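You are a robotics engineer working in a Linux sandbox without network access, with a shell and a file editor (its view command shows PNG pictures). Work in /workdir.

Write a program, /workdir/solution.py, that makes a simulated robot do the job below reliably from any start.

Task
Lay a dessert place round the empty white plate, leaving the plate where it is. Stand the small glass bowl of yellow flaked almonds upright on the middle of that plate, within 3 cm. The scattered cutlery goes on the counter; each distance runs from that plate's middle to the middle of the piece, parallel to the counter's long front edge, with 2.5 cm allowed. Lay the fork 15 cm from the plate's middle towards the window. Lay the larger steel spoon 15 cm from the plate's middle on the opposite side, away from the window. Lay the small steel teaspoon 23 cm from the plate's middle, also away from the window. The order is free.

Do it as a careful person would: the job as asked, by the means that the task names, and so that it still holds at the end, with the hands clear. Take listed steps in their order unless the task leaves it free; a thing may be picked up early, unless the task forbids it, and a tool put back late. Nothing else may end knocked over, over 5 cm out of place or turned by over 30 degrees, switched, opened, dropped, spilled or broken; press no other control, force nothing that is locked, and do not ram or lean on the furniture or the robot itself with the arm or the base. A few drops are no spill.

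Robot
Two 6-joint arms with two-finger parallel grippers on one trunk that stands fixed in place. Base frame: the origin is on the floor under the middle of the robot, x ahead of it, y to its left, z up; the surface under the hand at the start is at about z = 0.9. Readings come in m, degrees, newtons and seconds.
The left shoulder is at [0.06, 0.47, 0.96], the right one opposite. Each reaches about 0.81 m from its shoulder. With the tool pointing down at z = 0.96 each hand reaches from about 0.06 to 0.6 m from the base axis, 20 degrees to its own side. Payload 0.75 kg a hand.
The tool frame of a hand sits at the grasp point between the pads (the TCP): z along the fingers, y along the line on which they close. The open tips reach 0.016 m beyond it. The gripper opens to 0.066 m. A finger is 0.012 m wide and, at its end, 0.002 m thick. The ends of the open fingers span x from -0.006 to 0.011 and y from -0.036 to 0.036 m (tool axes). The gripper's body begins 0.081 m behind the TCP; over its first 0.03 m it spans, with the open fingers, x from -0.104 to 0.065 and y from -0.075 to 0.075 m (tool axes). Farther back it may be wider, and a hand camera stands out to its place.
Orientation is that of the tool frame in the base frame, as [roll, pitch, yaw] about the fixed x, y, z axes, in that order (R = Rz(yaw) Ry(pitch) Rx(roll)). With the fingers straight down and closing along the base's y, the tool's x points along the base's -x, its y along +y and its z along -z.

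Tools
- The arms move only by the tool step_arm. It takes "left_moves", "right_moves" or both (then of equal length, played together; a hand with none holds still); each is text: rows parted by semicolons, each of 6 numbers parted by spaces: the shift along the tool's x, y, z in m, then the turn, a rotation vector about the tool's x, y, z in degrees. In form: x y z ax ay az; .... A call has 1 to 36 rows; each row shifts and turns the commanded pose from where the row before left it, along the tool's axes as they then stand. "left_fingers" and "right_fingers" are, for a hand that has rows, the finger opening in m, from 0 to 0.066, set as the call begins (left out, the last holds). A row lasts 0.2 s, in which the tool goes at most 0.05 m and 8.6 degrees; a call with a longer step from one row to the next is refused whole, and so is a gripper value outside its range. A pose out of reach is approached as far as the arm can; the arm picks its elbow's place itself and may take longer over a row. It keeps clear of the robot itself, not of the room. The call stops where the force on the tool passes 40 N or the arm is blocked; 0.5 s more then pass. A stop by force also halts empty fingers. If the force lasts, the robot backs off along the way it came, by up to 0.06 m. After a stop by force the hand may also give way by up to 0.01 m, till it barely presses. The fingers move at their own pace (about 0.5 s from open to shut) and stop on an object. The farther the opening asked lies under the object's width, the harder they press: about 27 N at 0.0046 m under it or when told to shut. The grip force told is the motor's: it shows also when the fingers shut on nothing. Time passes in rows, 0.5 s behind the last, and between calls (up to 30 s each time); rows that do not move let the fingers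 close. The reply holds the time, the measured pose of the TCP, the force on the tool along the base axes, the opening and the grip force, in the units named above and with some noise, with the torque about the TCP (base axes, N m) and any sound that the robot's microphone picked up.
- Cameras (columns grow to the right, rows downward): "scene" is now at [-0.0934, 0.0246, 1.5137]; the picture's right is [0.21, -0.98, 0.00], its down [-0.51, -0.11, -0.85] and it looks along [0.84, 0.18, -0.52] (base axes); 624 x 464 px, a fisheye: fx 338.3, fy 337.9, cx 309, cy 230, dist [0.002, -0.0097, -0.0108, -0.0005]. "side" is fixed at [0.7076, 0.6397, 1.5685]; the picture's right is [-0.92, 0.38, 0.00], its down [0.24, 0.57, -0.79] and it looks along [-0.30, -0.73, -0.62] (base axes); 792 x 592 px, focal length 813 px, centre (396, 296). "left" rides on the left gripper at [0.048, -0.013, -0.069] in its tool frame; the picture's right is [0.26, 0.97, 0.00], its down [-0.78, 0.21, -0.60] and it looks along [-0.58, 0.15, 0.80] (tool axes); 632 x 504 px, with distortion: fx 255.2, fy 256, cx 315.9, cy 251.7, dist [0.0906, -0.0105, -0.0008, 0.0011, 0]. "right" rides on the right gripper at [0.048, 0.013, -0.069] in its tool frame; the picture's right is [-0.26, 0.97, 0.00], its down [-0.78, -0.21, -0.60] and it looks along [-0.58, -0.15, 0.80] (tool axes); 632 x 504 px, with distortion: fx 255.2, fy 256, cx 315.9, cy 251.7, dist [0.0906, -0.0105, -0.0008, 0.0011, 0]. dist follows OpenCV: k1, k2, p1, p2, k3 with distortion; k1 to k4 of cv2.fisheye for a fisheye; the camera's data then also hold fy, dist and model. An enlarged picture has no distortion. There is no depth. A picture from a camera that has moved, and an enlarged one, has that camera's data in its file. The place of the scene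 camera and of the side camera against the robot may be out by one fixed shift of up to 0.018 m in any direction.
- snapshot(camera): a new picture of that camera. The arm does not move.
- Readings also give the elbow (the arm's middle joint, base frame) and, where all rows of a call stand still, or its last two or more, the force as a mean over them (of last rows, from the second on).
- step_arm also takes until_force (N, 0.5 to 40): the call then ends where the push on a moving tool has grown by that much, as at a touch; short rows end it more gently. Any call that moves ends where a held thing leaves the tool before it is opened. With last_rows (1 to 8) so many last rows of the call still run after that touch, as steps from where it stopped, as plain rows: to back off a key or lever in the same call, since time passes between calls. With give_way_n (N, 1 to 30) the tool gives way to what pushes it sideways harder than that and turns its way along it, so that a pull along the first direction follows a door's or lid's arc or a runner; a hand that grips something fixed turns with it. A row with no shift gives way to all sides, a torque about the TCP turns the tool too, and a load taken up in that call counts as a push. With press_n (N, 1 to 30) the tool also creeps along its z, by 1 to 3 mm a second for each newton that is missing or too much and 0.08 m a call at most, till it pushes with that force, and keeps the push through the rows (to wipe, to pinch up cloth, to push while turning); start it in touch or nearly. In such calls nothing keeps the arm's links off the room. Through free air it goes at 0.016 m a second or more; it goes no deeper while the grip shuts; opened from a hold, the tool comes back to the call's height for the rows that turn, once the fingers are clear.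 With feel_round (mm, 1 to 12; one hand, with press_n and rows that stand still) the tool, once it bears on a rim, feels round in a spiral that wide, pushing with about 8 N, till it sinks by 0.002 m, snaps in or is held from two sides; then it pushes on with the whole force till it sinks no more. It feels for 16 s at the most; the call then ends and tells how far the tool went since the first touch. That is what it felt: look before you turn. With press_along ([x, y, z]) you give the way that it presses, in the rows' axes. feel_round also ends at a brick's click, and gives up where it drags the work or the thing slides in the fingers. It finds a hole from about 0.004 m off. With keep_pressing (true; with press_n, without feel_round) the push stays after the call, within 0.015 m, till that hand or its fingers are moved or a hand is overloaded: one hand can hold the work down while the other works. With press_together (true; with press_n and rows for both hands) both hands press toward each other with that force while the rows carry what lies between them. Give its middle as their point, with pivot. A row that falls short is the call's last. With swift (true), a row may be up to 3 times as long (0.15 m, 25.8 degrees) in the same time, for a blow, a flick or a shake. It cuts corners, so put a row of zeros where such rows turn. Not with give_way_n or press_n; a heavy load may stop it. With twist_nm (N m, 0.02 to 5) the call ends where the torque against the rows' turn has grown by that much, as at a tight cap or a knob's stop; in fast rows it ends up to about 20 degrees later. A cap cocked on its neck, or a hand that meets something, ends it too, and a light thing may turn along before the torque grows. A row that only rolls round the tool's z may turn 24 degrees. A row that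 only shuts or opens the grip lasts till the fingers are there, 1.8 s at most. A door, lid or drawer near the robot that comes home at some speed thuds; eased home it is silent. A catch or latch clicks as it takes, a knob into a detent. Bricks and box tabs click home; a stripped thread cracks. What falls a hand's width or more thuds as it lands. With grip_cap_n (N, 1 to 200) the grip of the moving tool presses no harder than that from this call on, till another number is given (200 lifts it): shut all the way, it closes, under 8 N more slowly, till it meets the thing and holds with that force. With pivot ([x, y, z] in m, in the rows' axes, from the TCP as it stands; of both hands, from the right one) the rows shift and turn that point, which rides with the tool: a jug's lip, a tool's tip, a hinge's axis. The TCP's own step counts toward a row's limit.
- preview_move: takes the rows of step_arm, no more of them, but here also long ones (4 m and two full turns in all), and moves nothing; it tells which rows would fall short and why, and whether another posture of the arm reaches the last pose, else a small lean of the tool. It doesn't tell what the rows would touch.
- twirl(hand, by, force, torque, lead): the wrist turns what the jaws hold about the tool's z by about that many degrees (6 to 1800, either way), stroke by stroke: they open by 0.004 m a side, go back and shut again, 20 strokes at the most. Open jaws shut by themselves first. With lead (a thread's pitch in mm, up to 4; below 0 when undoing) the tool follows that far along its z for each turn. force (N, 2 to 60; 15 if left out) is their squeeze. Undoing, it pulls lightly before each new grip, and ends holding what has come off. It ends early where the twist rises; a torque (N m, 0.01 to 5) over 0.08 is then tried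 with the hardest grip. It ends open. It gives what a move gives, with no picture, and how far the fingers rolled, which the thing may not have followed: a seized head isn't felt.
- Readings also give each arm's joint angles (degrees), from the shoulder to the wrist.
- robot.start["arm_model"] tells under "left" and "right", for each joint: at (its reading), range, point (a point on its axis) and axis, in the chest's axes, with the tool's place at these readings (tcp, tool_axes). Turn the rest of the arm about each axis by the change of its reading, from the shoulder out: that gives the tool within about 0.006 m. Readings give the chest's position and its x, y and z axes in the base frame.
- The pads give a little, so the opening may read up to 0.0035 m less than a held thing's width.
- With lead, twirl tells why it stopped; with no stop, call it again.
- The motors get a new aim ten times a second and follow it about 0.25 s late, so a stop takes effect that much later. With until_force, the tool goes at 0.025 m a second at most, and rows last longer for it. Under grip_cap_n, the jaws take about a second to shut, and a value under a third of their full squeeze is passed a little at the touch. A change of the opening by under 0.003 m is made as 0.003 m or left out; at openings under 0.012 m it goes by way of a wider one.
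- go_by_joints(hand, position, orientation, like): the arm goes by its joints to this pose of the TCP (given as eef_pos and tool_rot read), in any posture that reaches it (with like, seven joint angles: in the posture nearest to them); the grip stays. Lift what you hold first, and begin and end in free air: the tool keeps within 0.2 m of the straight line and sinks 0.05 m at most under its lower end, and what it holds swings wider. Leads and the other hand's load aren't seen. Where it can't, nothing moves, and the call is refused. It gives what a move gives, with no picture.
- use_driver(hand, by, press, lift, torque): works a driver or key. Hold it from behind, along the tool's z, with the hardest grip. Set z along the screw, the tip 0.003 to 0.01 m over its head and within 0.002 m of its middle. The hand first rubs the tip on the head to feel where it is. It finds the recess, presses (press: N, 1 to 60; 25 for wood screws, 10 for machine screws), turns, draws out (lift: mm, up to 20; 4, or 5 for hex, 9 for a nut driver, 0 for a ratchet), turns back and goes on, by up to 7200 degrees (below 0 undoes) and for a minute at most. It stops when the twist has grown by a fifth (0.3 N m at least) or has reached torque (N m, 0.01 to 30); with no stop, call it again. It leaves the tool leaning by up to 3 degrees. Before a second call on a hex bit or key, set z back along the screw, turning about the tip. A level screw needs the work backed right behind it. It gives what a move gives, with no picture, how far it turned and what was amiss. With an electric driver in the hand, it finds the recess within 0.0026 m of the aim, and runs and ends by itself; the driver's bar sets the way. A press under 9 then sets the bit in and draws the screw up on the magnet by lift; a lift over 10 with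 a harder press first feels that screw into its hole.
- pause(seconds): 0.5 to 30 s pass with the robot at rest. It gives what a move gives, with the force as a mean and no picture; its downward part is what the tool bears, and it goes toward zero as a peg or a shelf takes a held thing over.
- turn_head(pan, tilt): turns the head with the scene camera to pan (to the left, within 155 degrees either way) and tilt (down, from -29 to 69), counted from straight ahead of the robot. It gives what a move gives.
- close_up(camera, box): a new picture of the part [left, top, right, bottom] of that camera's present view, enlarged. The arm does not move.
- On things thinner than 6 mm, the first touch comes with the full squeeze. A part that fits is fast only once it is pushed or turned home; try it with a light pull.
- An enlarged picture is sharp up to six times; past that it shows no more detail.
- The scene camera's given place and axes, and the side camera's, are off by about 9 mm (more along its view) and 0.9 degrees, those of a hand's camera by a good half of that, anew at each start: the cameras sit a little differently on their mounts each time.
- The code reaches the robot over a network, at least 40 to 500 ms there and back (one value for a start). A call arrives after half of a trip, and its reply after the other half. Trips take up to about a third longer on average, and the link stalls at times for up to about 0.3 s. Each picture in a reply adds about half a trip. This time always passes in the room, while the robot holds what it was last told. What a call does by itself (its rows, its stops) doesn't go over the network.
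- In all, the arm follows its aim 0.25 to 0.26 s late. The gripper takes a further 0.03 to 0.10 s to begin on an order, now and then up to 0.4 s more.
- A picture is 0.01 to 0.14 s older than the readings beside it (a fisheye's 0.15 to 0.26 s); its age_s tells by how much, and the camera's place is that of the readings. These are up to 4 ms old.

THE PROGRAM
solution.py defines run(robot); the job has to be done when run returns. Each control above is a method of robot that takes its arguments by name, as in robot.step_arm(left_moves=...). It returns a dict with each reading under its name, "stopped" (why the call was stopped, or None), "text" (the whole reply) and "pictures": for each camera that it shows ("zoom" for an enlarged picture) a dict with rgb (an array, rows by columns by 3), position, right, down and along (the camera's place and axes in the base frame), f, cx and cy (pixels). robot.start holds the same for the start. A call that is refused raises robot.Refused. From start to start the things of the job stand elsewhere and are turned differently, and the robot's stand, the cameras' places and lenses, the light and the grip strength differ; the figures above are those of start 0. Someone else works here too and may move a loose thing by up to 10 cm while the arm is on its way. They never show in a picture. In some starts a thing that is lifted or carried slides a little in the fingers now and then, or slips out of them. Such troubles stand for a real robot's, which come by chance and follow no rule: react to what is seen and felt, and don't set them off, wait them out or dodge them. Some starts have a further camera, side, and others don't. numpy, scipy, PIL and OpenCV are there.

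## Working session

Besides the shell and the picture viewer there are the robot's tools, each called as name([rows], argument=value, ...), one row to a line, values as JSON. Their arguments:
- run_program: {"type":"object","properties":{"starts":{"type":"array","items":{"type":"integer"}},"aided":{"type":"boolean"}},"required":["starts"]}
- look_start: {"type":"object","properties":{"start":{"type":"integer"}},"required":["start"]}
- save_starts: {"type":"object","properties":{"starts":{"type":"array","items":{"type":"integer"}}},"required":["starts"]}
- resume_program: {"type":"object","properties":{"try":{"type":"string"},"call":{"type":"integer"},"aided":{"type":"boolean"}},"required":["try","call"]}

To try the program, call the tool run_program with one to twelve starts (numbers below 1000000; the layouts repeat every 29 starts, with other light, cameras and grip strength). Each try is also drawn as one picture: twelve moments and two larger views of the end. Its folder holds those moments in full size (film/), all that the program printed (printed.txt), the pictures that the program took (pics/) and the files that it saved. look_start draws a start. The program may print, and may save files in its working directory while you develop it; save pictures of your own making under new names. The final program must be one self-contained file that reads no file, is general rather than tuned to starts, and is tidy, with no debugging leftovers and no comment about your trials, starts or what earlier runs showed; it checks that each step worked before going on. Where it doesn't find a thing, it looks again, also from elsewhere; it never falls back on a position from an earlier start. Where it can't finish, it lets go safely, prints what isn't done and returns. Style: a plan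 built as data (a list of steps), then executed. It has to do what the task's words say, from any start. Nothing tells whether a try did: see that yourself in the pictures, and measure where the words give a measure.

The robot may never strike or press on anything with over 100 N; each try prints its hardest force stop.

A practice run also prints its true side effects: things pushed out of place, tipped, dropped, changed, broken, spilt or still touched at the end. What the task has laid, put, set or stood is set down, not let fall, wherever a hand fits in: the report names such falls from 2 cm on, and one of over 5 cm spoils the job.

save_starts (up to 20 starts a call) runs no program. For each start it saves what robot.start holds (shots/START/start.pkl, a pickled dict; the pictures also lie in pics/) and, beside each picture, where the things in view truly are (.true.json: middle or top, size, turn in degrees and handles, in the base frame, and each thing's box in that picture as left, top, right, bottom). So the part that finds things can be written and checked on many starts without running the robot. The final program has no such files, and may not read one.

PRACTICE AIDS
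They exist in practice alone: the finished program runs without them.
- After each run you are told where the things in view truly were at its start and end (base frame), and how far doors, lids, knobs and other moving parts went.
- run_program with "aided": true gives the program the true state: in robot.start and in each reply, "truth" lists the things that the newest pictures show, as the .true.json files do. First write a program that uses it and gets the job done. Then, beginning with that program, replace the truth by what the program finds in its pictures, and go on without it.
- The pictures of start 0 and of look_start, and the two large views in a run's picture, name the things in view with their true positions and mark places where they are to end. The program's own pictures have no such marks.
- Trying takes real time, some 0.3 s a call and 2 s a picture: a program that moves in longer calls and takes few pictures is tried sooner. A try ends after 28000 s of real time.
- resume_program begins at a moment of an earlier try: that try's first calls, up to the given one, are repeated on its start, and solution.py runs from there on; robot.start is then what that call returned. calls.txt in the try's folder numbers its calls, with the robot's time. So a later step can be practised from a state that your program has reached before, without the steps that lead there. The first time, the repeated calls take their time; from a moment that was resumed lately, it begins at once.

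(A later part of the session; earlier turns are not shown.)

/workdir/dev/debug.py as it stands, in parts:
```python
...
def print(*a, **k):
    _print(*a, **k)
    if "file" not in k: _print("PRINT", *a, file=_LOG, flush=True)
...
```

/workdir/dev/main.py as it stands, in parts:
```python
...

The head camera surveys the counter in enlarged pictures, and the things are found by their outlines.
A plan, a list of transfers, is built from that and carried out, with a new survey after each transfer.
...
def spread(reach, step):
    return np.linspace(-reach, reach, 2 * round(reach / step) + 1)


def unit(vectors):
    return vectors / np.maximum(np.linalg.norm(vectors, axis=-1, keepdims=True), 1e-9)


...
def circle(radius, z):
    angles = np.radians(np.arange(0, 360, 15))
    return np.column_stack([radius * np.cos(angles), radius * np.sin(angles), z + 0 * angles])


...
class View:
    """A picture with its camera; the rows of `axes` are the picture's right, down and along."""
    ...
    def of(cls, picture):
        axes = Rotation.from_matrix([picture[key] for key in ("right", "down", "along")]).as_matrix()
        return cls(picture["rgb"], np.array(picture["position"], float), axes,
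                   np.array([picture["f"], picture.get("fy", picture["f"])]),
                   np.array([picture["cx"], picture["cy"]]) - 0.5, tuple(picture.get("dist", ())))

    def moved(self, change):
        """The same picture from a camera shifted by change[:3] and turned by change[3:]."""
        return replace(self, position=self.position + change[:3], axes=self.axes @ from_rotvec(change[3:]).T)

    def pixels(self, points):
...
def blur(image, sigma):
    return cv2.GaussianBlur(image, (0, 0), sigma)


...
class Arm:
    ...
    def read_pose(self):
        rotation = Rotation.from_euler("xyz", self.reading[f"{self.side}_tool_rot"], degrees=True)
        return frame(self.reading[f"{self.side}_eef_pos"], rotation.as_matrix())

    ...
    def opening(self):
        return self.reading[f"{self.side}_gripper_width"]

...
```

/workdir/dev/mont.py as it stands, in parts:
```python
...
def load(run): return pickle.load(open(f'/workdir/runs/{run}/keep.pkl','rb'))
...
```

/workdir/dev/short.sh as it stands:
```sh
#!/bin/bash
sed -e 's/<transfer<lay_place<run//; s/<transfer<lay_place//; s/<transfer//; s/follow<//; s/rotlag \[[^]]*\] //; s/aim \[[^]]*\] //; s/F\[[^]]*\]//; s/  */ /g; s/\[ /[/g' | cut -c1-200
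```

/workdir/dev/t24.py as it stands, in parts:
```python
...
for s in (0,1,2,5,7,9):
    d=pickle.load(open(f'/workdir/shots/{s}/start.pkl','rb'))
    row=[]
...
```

View /workdir/dev/v.png

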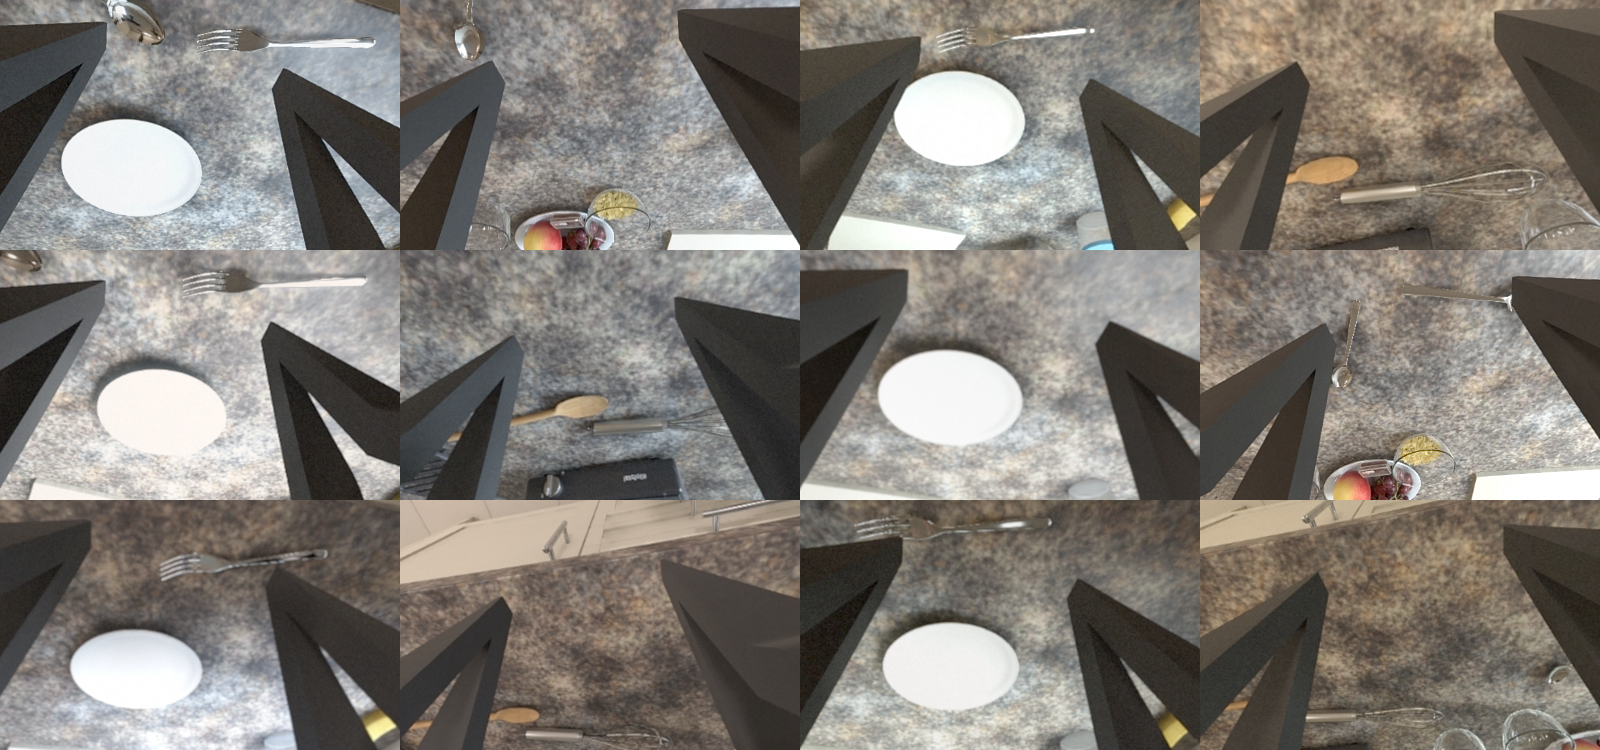

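```bash
cd /workdir; cat > dev/t25.py <<'E'
import pickle,cv2,numpy as np,sys
sys.path.insert(0,'/workdir/dev')
from main import *
from scipy import sparse
def toolview(d,side):
    v=View.of(d['pictures'][side]); R=Rotation.from_euler('xyz',d[side+'_tool_rot'],degrees=True).as_matrix()
    return replace(v,position=R.T@(v.position-d[side+'_eef_pos']),axes=v.axes@R), d[side+'_gripper_width']
V=[]
for s in range(29):
    d=pickle.load(open(f'/workdir/shots/{s}/start.pkl','rb'))
    for side in ('left','right'): V.append((s,side,*toolview(d,side)))
print(np.array([v[2].position for v in V[:8]])*1000,[v[3] for v in V[:8]])
def model(m):
    x1,t,x2,ax,ay,cx=m
    return np.array([(x1+ax*0.03,t+ay*0.03,0.016-0.03),(x1,t,0.016),(x2,0,0.016),(x2-cx*0.03,0,0.016-0.03)])
def lines(m,w):
    P=model(m)+[0,w/2,0]
    return [P,P*[1,-1,1]]
# init from hand-picked pixels in picture 0 left
s,side,v,w=V[0]
picks=[[(0,27),(106,22),(107,48),(0,220)],[(400,140),(283,68),(272,90),(305,250)]][::-1]
picks=np.array(picks,float)+[120,150]
def res(p):
    vv=v.moved(np.r_[p[6:9],0,0,0]); out=[p[6:9]/0.003*0.3]
    for P,Q in zip(lines(p[:6],w),picks):
        px=vv.pixels(P); out+= [(px[1:3]-Q[1:3]).ravel()]
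        for a,b in ((1,0),(2,3)):
            dq=unit(Q[b]-Q[a]); out.append([np.cross(dq,px[b]-Q[a])])
    return np.concatenate(out)
r=optimize.least_squares(res,[0.004,0.002,-0.006,0.2,0.3,0.3,0,0,0],x_scale='jac'); print(r.x,r.fun.round(1))
pickle.dump((V,r.x[:6]),open('/tmp/fv.pkl','wb'))
E
python3 dev/t25.py 2>&1 | grep -v Deprec
```

```text
  dq=unit(Q[b]-Q[a]); out.append([np.cross(dq,px[b]-Q[a])])
[[ 48.56480956 -12.64934077 -69.70640896]
 [ 47.53769913  12.88100597 -68.96707074]
 [ 48.44361951 -12.94965896 -70.18676557]
 [ 47.73100107  13.37517123 -69.08817794]
 [ 48.64187114 -12.45528302 -69.68051591]
 [ 47.27958683  12.5673478  -68.97697035]
 [ 48.36528286 -12.69621901 -69.85438738]
 [ 47.30162762  12.62923021 -69.11872806]] [0.066, 0.066, 0.066, 0.066, 0.066, 0.066, 0.0659, 0.0659]
[ 1.01495287e-02  1.14483203e-04  1.84069700e-04 -6.76223953e-01
  2.94847049e+00  1.42875914e-01 -5.81183051e-06  1.44908233e-03
 -1.40584593e-03] [-0.   0.1 -0.1 -1.1 -1.4 -1.7 -2.3 -1.3 -2.4 -1.3  0.6 -3.   1.  -0.8
 -3. ]
```

```bash
cd /workdir; cat > dev/t26.py <<'E'
import pickle,cv2,numpy as np,sys,time
sys.path.insert(0,'/workdir/dev')
from main import *
V,m=pickle.load(open('/tmp/fv.pkl','rb'))
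def model(m):
    x1,t,x2,ax,ay,cx,cy=m
    a=unit(np.array([ax,ay,-1])); c=unit(np.array([-cx,cy,-1]))
    return np.array([np.array((x1,t,0.016))+0.025*a,(x1,t,0.016),(x2,0,0.016),np.array((x2,0,0.016))+0.025*c])
def samples(m,w,n=(24,12,24)):
    P=model(m)+[0,w/2,0]; A=[];B=[];S=[]
    for sg in (1,-1):
        Q=P*[1,sg,1]
        for i in range(3):
            l=np.linspace(Q[i],Q[i+1],n[i]+1); A.append(l[:-1]);B.append(l[1:]);S+= [sg]*n[i]
    return np.vstack(A),np.vstack(B),np.array(S)
def grad(v,s):
    sh=blur(np.log(v.rgb.mean(2,dtype=np.float32)+12),s); return np.dstack([cv2.Sobel(sh,-1,1,0),cv2.Sobel(sh,-1,0,1)])
def score(v,G,m,w,shifts):
    A,B,S=samples(m,w); a,b=v.pixels(A),v.pixels(B); d=unit(b-a); nrm=np.float32(np.column_stack([d[:,1],-d[:,0]])*S[:,None])
    at=np.float32(v.pixels((A+B)/2-shifts[:,None]))
    g=cv2.remap(G,at,None,cv2.INTER_LINEAR); gn=(g*nrm).sum(-1)
    return (gn/np.sqrt((g*g).sum(-1)+0.15**2)).mean(1)
def grid(r,s): return np.stack(np.meshgrid(*[spread(r,s)]*3),-1).reshape(-1,3)
def search(v,m,w):
    best=np.zeros(3)
    for r,s,sig in ((0.012,0.0008,1.5),(0.0016,0.0002,1.0)):
        sh=best+grid(r,s); sc=score(v,grad(v,sig),m,w,sh); best=sh[sc.argmax()]
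    return best,sc.max()
if __name__=='__main__':
    m=np.r_[m,0]
    for it in range(3):
        t=time.time(); R=[search(v,m,w) for s,side,v,w in V]; print('t',(time.time()-t)/58)
        off=np.array([r[0] for r in R]); print(np.round([r[1] for r in R],2), off.mean(0)*1000, off.std(0)*1000)
        # measure edges
        obs=[]
        for (s,side,v,w),o in zip(V,off):
            A,B,S=samples(m,w); vv=v.moved(np.r_[o,0,0,0]); a,b=vv.pixels(A),vv.pixels(B); d=unit(b-a); nrm=np.column_stack([d[:,1],-d[:,0]])*S[:,None]
            k=np.arange(-4,4.01,0.25); at=np.float32((a+b)[None]/2+k[:,None,None]*nrm); g=(cv2.remap(grad(v,0.8),at,None,cv2.INTER_LINEAR)*nrm).sum(-1)
            obs.append((at[g.argmax(0),np.arange(len(A))],nrm,g.max(0)>0.3))
        def res(p):
            out=[]
            for (s,side,v,w),o,(px,nrm,ok) in zip(V,p[7:].reshape(-1,3),obs):
                A,B,S=samples(p[:7],w); out+=[((v.pixels((A+B)/2-o)-px)*nrm).sum(1)*ok,o/0.003*0.5]
            return np.concatenate(out+[(p[3:7]-[0.2,0.5,0.15,0])*2])
        n=len(samples(m,0.066)[0])+3; J=np.zeros((58*n+4,7+174),bool); J[:,:7]=1
        for i in range(58): J[i*n:(i+1)*n,7+3*i:10+3*i]=1
        r=optimize.least_squares(res,np.r_[m,off.ravel()],loss='soft_l1',f_scale=0.5,x_scale=np.r_[[1e-3]*3,[0.1]*4,[1e-3]*174],jac_sparsity=J,max_nfev=40)
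        m=r.x[:7]; off=r.x[7:].reshape(-1,3); print(m.round(4),np.median(np.abs(r.fun[r.fun!=0])),off[::2].mean(0)*1000,off[1::2].mean(0)*1000,off.std(0)*1000)
    print(model(m)*1000); print((off*1000).round(1)[:20])
    pickle.dump((m,off),open('/tmp/fm.pkl','wb'))
    out=[]
    for i in (0,1,4,5,10,11,18,19):
        s,side,v,w=V[i]; A,B,S=samples(m,w); im=cv2.resize((255*(v.rgb[130:330,170:470]/255.)**0.6).astype('uint8'),None,fx=4/3,fy=4/3)
        for p in v.pixels((A+B)/2-off[i])[::2]: cv2.circle(im,tuple(np.round((p-[170,130]+.5)*4/3-.5).astype(int)),1,(255,0,0),-1)
        out.append(im)
    cv2.imwrite('/workdir/dev/v.png',np.vstack([np.hstack(out[:4]),np.hstack(out[4:])])[...,::-1])
E
python3 dev/t26.py
```

```text
t 0.5370191212358146
[0.39 0.36 0.36 0.37 0.33 0.26 0.43 0.36 0.42 0.34 0.38 0.31 0.32 0.33
 0.31 0.4  0.34 0.31 0.41 0.34 0.31 0.42 0.25 0.42 0.32 0.4  0.44 0.39
 0.4  0.35 0.3  0.38 0.3  0.38 0.34 0.34 0.34 0.39 0.42 0.4  0.34 0.33
 0.28 0.38 0.39 0.35 0.33 0.34 0.45 0.35 0.44 0.33 0.31 0.4  0.27 0.32
 0.33 0.47] [-4.4137931  -0.49655172 -4.12413793] [6.6330273  8.39911665 6.61157059]
[ 1.6900e-02  2.0000e-04  6.5000e-03 -7.3910e-01  3.0522e+00  1.1630e-01
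 -9.2000e-03] 1.6346120995706972 [ 2.38755561 -1.80477194 -3.70276589] [ 1.9343685   0.84969793 -4.32440665] [6.60018167 8.35870959 6.54677168]
t 0.5125541111518597
[0.38 0.35 0.36 0.38 0.35 0.29 0.43 0.44 0.39 0.33 0.37 0.33 0.37 0.34
 0.34 0.38 0.38 0.33 0.39 0.37 0.3  0.42 0.31 0.43 0.33 0.38 0.44 0.38
 0.4  0.43 0.33 0.41 0.35 0.39 0.33 0.41 0.36 0.39 0.43 0.4  0.33 0.36
 0.38 0.43 0.39 0.34 0.33 0.33 0.46 0.36 0.44 0.33 0.32 0.41 0.28 0.36
 0.3  0.47] [-3.97241379 -1.3        -3.76206897] [5.79684198 7.41845323 7.02659548]
[ 0.0206 -0.      0.0101 -0.8759  3.4889  0.1173 -0.0148] 1.6441436573200345 [-0.85672919 -4.52913372 -2.4717036 ] [-0.02364378  1.95861504 -4.39209627] [5.81156718 7.38387766 7.21382916]
t 0.5177960847986156
[0.38 0.35 0.37 0.38 0.34 0.26 0.44 0.45 0.38 0.35 0.36 0.35 0.38 0.34
 0.34 0.38 0.37 0.34 0.38 0.37 0.32 0.42 0.4  0.42 0.36 0.39 0.45 0.4
 0.4  0.43 0.35 0.4  0.35 0.38 0.34 0.41 0.37 0.39 0.44 0.41 0.32 0.38
 0.39 0.43 0.38 0.34 0.33 0.33 0.46 0.37 0.44 0.35 0.35 0.41 0.28 0.37
 0.33 0.46] [-2.43103448 -0.15862069 -2.29310345] [6.3845505  7.99799618 6.71346722]
[ 2.220e-02 -1.000e-04  1.150e-02 -8.584e-01  3.425e+00  1.192e-01
 -1.150e-02] 1.6759497840405226 [-0.5805804  -3.68840237 -2.14247726] [-1.2230474   3.38266929 -2.12252662] [6.40340398 7.99456747 6.73499521]
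[[16.33198857 23.22681824  9.18764082]
 [22.17961086 -0.10550004 16.        ]
 [11.49426142  0.         16.        ]
 [ 8.53557277 -0.28523884 -8.82266707]]
[[ -2.1  -7.8   9.3]
 [ -5.7   8.8 -13. ]
 [ 13.5  10.5   1.2]
 [  0.6  -0.   -8.9]
 [ 12.1  -8.3  -4. ]
 [ -4.4   5.7  -2.6]
 [  3.7  -8.5  -1.4]
 [ -7.7  -4.6 -10.5]
 [  0.3  -2.5  -4.8]
 [ -7.6   9.5   3. ]
 [ -0.6  -4.9  -4.4]
 [ -8.7   6.1  -1.4]
 [  1.8   9.6   9. ]
 [  7.8   4.2  -6.7]
 [ -3.   -8.8  10.4]
 [  7.6   5.3 -11.6]
 [ -7.3   3.3  11.1]
 [ -5.8  10.9   5. ]
 [  5.5  -7.9   5.7]
 [  5.    9.6  -2.9]]
```

```bash
cd /workdir; sed -i 's/np.column_stack(\[d\[:,1\],-d\[:,0\]\])/np.column_stack([-d[:,1],d[:,0]])/g' dev/t26.py; python3 dev/t26.py
```

```text
t 0.5280181333936494
[0.96 0.76 0.98 0.92 0.9  0.84 0.97 0.87 0.98 0.94 0.89 0.92 0.92 0.97
 0.96 0.89 0.94 0.86 0.93 0.92 0.77 0.97 0.89 0.96 0.97 0.96 0.97 0.9
 0.93 0.94 0.96 0.87 0.88 0.6  0.9  0.87 0.87 0.85 0.98 0.95 0.95 0.89
 0.89 0.9  0.95 0.93 0.97 0.87 0.84 0.92 0.82 0.91 0.91 0.94 0.93 0.96
 0.96 0.94] [ 2.03448276 -0.13448276 -0.25172414] [5.27820998 3.24757478 4.41916833]
[ 1.000e-02  1.000e-04 -2.000e-04  8.270e-02  7.962e-01  3.172e-01
  7.790e-02] 0.32407448008265227 [0.7945822  0.39984843 0.71879681] [ 2.74841245 -0.70236251 -0.56258975] [5.22695113 3.28729151 4.65445393]
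t 0.4836907797846301
[0.99 0.96 0.99 0.98 0.97 0.92 0.99 0.95 0.99 0.97 0.96 0.93 0.98 0.98
 0.99 0.95 0.97 0.94 0.99 0.95 0.97 0.98 0.91 0.98 0.99 0.97 0.99 0.98
 0.95 0.97 0.99 0.97 0.98 0.59 0.96 0.99 0.98 0.96 0.99 0.98 0.97 0.99
 0.97 0.91 0.98 0.96 0.99 0.96 0.86 0.97 0.94 0.98 0.94 0.98 0.9  0.99
 0.99 0.98] [ 1.77241379 -0.11034483  0.3137931 ] [5.222689   3.30228185 4.42533647]
[ 9.400e-03  1.000e-04 -9.000e-04  1.669e-01  5.684e-01  3.452e-01
  9.190e-02] 0.31237589427922313 [0.1530313  0.41730222 0.74288716] [ 2.07895572 -0.7143032  -0.60875054] [5.1873619  3.29480133 4.64951339]
t 0.4547836163948322
[0.99 0.97 0.99 0.98 0.97 0.96 0.99 0.95 0.99 0.97 0.96 0.97 0.98 0.98
 0.99 0.95 0.97 0.93 0.99 0.96 0.98 0.98 0.91 0.98 0.99 0.97 0.99 0.98
 0.95 0.98 0.99 0.98 0.98 0.58 0.96 0.99 0.98 0.95 0.99 0.98 0.99 0.99
 0.99 0.95 0.98 0.95 0.99 0.96 0.86 0.97 0.97 0.97 0.94 0.98 0.9  0.99
 0.99 0.98] [ 1.18965517 -0.04827586  0.29310345] [5.16385614 3.35164609 4.55589281]
[ 9.400e-03  1.000e-04 -9.000e-04  1.605e-01  5.891e-01  3.489e-01
  9.410e-02] 0.3029311955200791 [0.13008459 0.41203606 0.75531745] [ 2.10063996 -0.62222471 -0.82863733] [5.23124582 3.36456975 4.72661174]
[[12.77785153 12.66301464 -5.33729263]
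 [ 9.35399114  0.09332398 16.        ]
 [-0.89837362  0.         16.        ]
 [-9.10071981  2.21344528 -7.51217083]]
[[-1.1  1.1 -1.5]
 [-5.7  1.4  0.2]
 [ 4.   2.6 -5.7]
 [ 9.6  1.8 -5.7]
 [-2.3  4.8  1.7]
 [12.6  8.6 -3.3]
 [ 4.7  1.8  3.3]
 [-1.5 -0.7 -1.9]
 [-1.4  9.2 10.9]
 [ 0.3 -1.5  1. ]
 [ 4.1 -3.9 -1.4]
 [-7.  -0.9  5.1]
 [-1.2 -1.6  0.3]
 [ 4.5 -3.1 -5.5]
 [-6.9 -1.8 10.2]
 [ 1.2 -8.6  2.1]
 [-1.7  2.7 -1.8]
 [ 7.9  0.7 -5.6]
 [ 4.4  1.5  0.6]
 [-0.4 -5.3  1.9]]
```

View /workdir/dev/v.png

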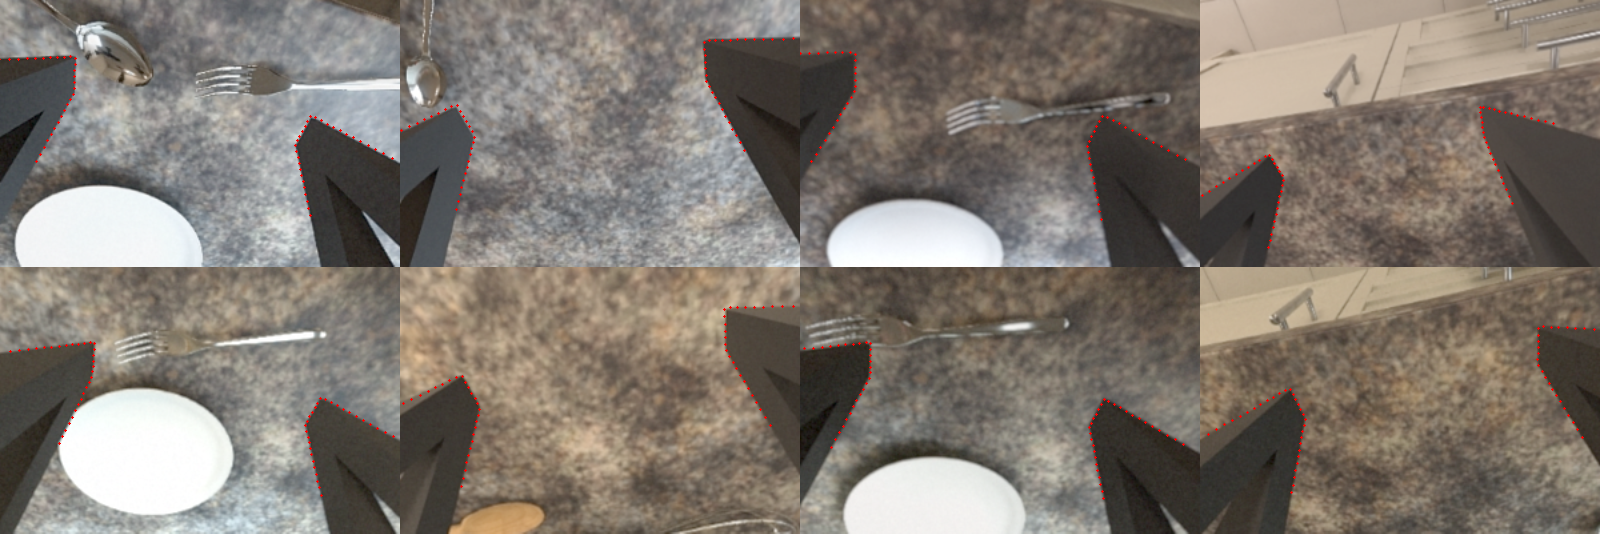

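```bash
cd /workdir; cat > /tmp/a.py <<'E'
import pickle,numpy as np
for run,t0,t1 in (('009_start0',153,160),('009_start3',257,261)):
    K=pickle.load(open(f'/workdir/runs/{run}/keep.pkl','rb'))
    for k in K:
        if k[0]=='cmd' and t0<k[8]<t1: print(run,k[2],k[8],k[7],k[5][:3,3].round(3),repr(k[11][:60]),repr(k[11][-150:]))
E
python3 /tmp/a.py; awk '/PRINT fork/{c++} c==1' runs/009_start0/log.txt | dev/short.sh | tail -18; grep SURVEY runs/009_start0/log.txt
```

```text
009_start0 follow<carry<transfer<execute 153.5 0.0071 [0.3   0.226 0.957] 'time: 153.5\nleft_eef_pos: [0.2997, 0.2262, 0.9568]\nleft_tool' '[140.0, -200.0]\nchest position: [0.0001, -0.0001, 0.9599]\nchest axes: [[1.0, 0.0, 0.0], [0.0, 1.0, 0.0], [0.0, 0.0, 1.0]]\nhead pan, tilt: [-5.0, 44.0]'
009_start0 follow<carry<transfer<execute 154.5 0.0071 [0.317 0.229 0.954] 'time: 154.5\nleft_eef_pos: [0.3171, 0.229, 0.9542]\nleft_tool_' '[150.0, -200.0]\nchest position: [0.0001, -0.0001, 0.9599]\nchest axes: [[1.0, 0.0, 0.0], [0.0, 1.0, 0.0], [0.0, 0.0, 1.0]]\nhead pan, tilt: [-5.0, 44.0]'
009_start0 follow<carry<transfer<execute 155.4 0.0071 [0.344 0.23  0.953] 'time: 155.4\nleft_eef_pos: [0.344, 0.2296, 0.953]\nleft_tool_r' '[150.0, -190.0]\nchest position: [0.0001, -0.0001, 0.9599]\nchest axes: [[1.0, 0.0, 0.0], [0.0, 1.0, 0.0], [0.0, 0.0, 1.0]]\nhead pan, tilt: [-5.0, 44.0]'
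009_start0 follow<carry<transfer<execute 156.4 0.0 [0.375 0.231 0.953] 'time: 156.4\nleft_eef_pos: [0.3752, 0.2313, 0.9528]\nleft_tool' '[160.0, -180.0]\nchest position: [0.0001, -0.0001, 0.9599]\nchest axes: [[1.0, 0.0, 0.0], [0.0, 1.0, 0.0], [0.0, 0.0, 1.0]]\nhead pan, tilt: [-5.0, 44.0]'
009_start0 grip<let_go<transfer<execute 157.8 0.034 [0.376 0.232 0.953] 'time: 157.8\nleft_eef_pos: [0.3763, 0.2319, 0.9528]\nleft_tool' '[160.0, -180.0]\nchest position: [0.0001, -0.0001, 0.9599]\nchest axes: [[1.0, 0.0, 0.0], [0.0, 1.0, 0.0], [0.0, 0.0, 1.0]]\nhead pan, tilt: [-5.0, 44.0]'
009_start0 nudge<rise<let_go<transfer 159.1 0.034 [0.377 0.231 0.984] 'time: 159.1\nleft_eef_pos: [0.3774, 0.2313, 0.9838]\nleft_tool' '[160.0, -180.0]\nchest position: [0.0001, -0.0001, 0.9599]\nchest axes: [[1.0, 0.0, 0.0], [0.0, 1.0, 0.0], [0.0, 0.0, 1.0]]\nhead pan, tilt: [-5.0, 44.0]'
009_start3 follow<carry<transfer<execute 257.6 0.0059 [0.451 0.073 0.959] 'time: 257.6\nleft_eef_pos: [0.4506, 0.0727, 0.9593]\nleft_tool' "'s z of: [240.0, -100.0]\nchest position: [0.0, 0.0, 0.96]\nchest axes: [[1.0, 0.0, 0.0], [0.0, 1.0, 0.0], [0.0, 0.0, 1.0]]\nhead pan, tilt: [-5.1, 44.0]"
009_start3 follow<carry<transfer<execute 258.7 0.0 [0.48  0.086 0.943] 'time: 258.7\nleft_eef_pos: [0.4797, 0.0858, 0.9432]\nleft_tool' "'s z of: [230.0, -110.0]\nchest position: [0.0, 0.0, 0.96]\nchest axes: [[1.0, 0.0, 0.0], [0.0, 1.0, 0.0], [0.0, 0.0, 1.0]]\nhead pan, tilt: [-5.1, 44.0]"
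009_start3 grip<let_go<transfer<execute 260.2 0.034 [0.48  0.085 0.944] 'time: 260.2\nleft_eef_pos: [0.4802, 0.0846, 0.9436]\nleft_tool' "'s z of: [230.0, -110.0]\nchest position: [0.0, 0.0, 0.96]\nchest axes: [[1.0, 0.0, 0.0], [0.0, 1.0, 0.0], [0.0, 0.0, 1.0]]\nhead pan, tilt: [-5.1, 44.0]"
t147 l n1 nudge<sink_to_touch<take lag [0.8 -2.5 8.1] true [294.2 225.2 917.2] rot [-0. -0.4 -75.3] w34.0 g0 
t148 l n1 nudge<sink_to_touch<take lag [0.9 -2.5 11.1] true [294.3 225.2 917.2] rot [0. -0.5 -75.3] w34.3 g0 
t148 l n1 nudge<sink_to_touch<take lag [0.7 -2.5 6.1] true [294.1 225.2 917.2] rot [0. -0.5 -75.3] w34.0 g0 
t150 l n3 grip<take<execute lag [0.2 -2.5 6.3] true [293.6 225.2 917.4] rot [-0. -0.4 -75.3] w7.1 g27 
t151 l n3 nudge<rise<execute lag [-2.6 1.3 -7.5] true [290.8 229. 929.6] rot [0.3 2. -75.4] w7.1 g27 
t152 l n2 nudge<rise<execute lag [-1.9 0.8 -8.2] true [291.5 228.5 942.7] rot [0.4 1.9 -75.5] w7.1 g26 
t153 l n1 nudge<rise<carry lag [-2. 1.5 -8.5] true [291.4 229.2 952.4] rot [0.5 2. -75.5] w7.1 g27 
t154 l n2 carry<execute lag [-2.2 0.1 -1.8] true [297.9 227.5 959.4] rot [0.1 1. -73.5] w7.1 g27 
t154 l n2 carry<execute lag [-2.8 0.5 1.8] true [315.3 230.3 956.8] rot [0.2 1.5 -67.9] w7.1 g27 
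t155 l n2 carry<execute lag [-2.9 -0.1 3. ] true [342.2 230.9 955.6] rot [0.8 2. -59.2] w7.1 g27 
t156 l n2 carry<execute lag [-3.7 -0.8 3.8] true [373.4 232.6 955.4] rot [0.8 1.6 -49. ] w0.0 g19 
t158 l n3 grip<let_go<execute lag [-2.6 -0.2 3.8] true [374.5 233.2 955.4] rot [0.8 1.6 -48.7] w34.0 g0 
t159 l n4 nudge<rise<let_go lag [-1.9 -0.3 -10.2] true [375.6 232.6 986.4] rot [1.1 3.6 -48.3] w34.0 g0 
t160 l n2 nudge<rise<let_go lag [-0.6 -0.7 -10.1] true [377. 232. 1000.5] rot [1.2 3.5 -48.3] w34.0 g0 
PRINT setback: the fork slipped from the fingers
t161 l n2 go<park<photograph lag [0.4 -0.9 -11.2] true [379.8 230.5 1038.9] rot [4.3 1.8 -52.7] w34.0 g0 
t164 l n10 go<park<photograph lag [1.1 1.3 -7.1] true [280.7 442.2 1164.1] rot [-0.7 -0.8 -35. ] w66.0 g0 
SURVEY {'plate': [539.0, 92.0, 900.0, 0], 'bowl': [536.0, 86.0, 909.0, 0], 'fork': [371.0, 230.0, 900.0, -52], 'spoon': [349.0, 31.0, 900.0, 71], 'teaspoon': [310.0, -285.0, 900.0, -30]}
SURVEY {'plate': [539.0, 92.0, 900.0, 0], 'bowl': [688.0, -208.0, 900.0, 0], 'fork': [297.0, 211.0, 900.0, -75], 'spoon': [298.0, -2.0, 900.0, 70], 'teaspoon': [310.0, -284.0, 900.0, -30]}
SURVEY {'plate': [539.0, 92.0, 900.0, 0], 'bowl': [381.0, -104.0, 900.0, 0], 'fork': [297.0, 211.0, 900.0, -75], 'spoon': [349.0, 31.0, 900.0, 71], 'teaspoon': [310.0, -284.0, 900.0, -30]}
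SURVEY {'plate': [539.0, 92.0, 900.0, 0], 'bowl': [536.0, 86.0, 909.0, 0], 'fork': [297.0, 211.0, 900.0, -75], 'spoon': [349.0, 31.0, 900.0, 71], 'teaspoon': [310.0, -285.0, 900.0, -30]}
SURVEY {'plate': [539.0, 92.0, 900.0, 0], 'bowl': [536.0, 86.0, 909.0, 0], 'fork': [371.0, 230.0, 900.0, -52], 'spoon': [349.0, 31.0, 900.0, 71], 'teaspoon': [310.0, -285.0, 900.0, -30]}
SURVEY {'plate': [539.0, 92.0, 900.0, 0], 'bowl': [536.0, 86.0, 909.0, 0], 'fork': [541.0, 237.0, 900.0, 0], 'spoon': [349.0, 31.0, 900.0, 71], 'teaspoon': [310.0, -285.0, 900.0, -30]}
SURVEY {'plate': [539.0, 92.0, 900.0, 0], 'bowl': [536.0, 86.0, 909.0, 0], 'fork': [541.0, 237.0, 900.0, 0], 'spoon': [537.0, -41.0, 900.0, 19], 'teaspoon': [310.0, -285.0, 900.0, -30]}
SURVEY {'plate': [539.0, 92.0, 900.0, 0], 'bowl': [536.0, 86.0, 909.0, 0], 'fork': [541.0, 237.0, 900.0, 0], 'spoon': [545.0, -53.0, 900.0, 3], 'teaspoon': [310.0, -285.0, 900.0, -30]}
SURVEY {'plate': [539.0, 92.0, 900.0, 0], 'bowl': [536.0, 86.0, 909.0, 0], 'fork': [541.0, 237.0, 900.0, 0], 'spoon': [545.0, -53.0, 900.0, 3], 'teaspoon': [540.0, -139.0, 900.0, 1]}
```

```bash
cd /workdir; cat > /tmp/a.py <<'E'
import pickle,numpy as np
K=pickle.load(open(f'/workdir/runs/009_start3/keep.pkl','rb'))
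for k in K:
    if k[0]=='cmd' and 258<k[8]<259: print(k[11])
print({a:b for a,b in K[0][1].items() if a not in('text','arm_model')})
E
python3 /tmp/a.py
```

```text
time: 258.7
left_eef_pos: [0.4797, 0.0858, 0.9432]
left_tool_rot: [-173.7, 7.8, -162.6]
left_ft_force: [-18.9, 18.7, -4.1]
left_torque: [0.1, 0.09, 0.05]
left_gripper_width: 0.0
left_grip_force: 27.8
left_joint angles: [43.8, 39.7, 0.0, 52.8, -3.8, 78.3, 61.2]
left_elbow: [0.2309, 0.306, 1.1531]
right_eef_pos: [0.278, -0.4706, 1.1642]
right_tool_rot: [-179.7, 0.6, -154.9]
right_ft_force: [-0.2, 0.4, 0.1]
right_torque: [0.04, 0.0, 0.0]
right_gripper_width: 0.0659
right_grip_force: 0.0
right_joint angles: [-0.2, -23.5, 0.0, 93.0, 0.0, 109.9, -25.3]
right_elbow: [-0.0049, -0.4698, 1.2591]
left joints allow a turn about the tool's z of: [230.0, -110.0]
chest position: [0.0, 0.0, 0.96]
chest axes: [[1.0, 0.0, 0.0], [0.0, 1.0, 0.0], [0.0, 0.0, 1.0]]
head pan, tilt: [-5.1, 44.0]
{'stopped': None, 'time': 0.0, 'left_eef_pos': [0.3058, 0.1792, 1.1038], 'left_tool_rot': [179.6, -0.4, 179.9], 'left_ft_force': [0.0, 0.1, 0.2], 'left_torque': [0.05, 0.01, -0.03], 'left_gripper_width': 0.0659, 'left_grip_force': 0.0, 'left_joint angles': [49.8, 5.3, 0.0, 75.1, 0.0, 100.3, 49.7], 'left_elbow': [0.1161, 0.404, 1.253], 'right_eef_pos': [0.3712, -0.6623, 1.0893], 'right_tool_rot': [178.9, -1.8, 180.0], 'right_ft_force': [-0.3, 0.4, -1.1], 'right_torque': [-0.05, -0.02, 0.01], 'right_gripper_width': 0.0659, 'right_grip_force': 0.1, 'right_joint angles': [-31.7, 3.0, 0.0, 80.9, 0.0, 98.4, -31.7], 'right_elbow': [0.124, -0.509, 1.2571], 'chest position': [0.0, 0.0, 0.96], 'chest axes': [[1.0, 0.0, 0.0], [0.0, 1.0, 0.0], [0.0, 0.0, 1.0]], 'head pan, tilt': [12.1, 58.6]}
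```

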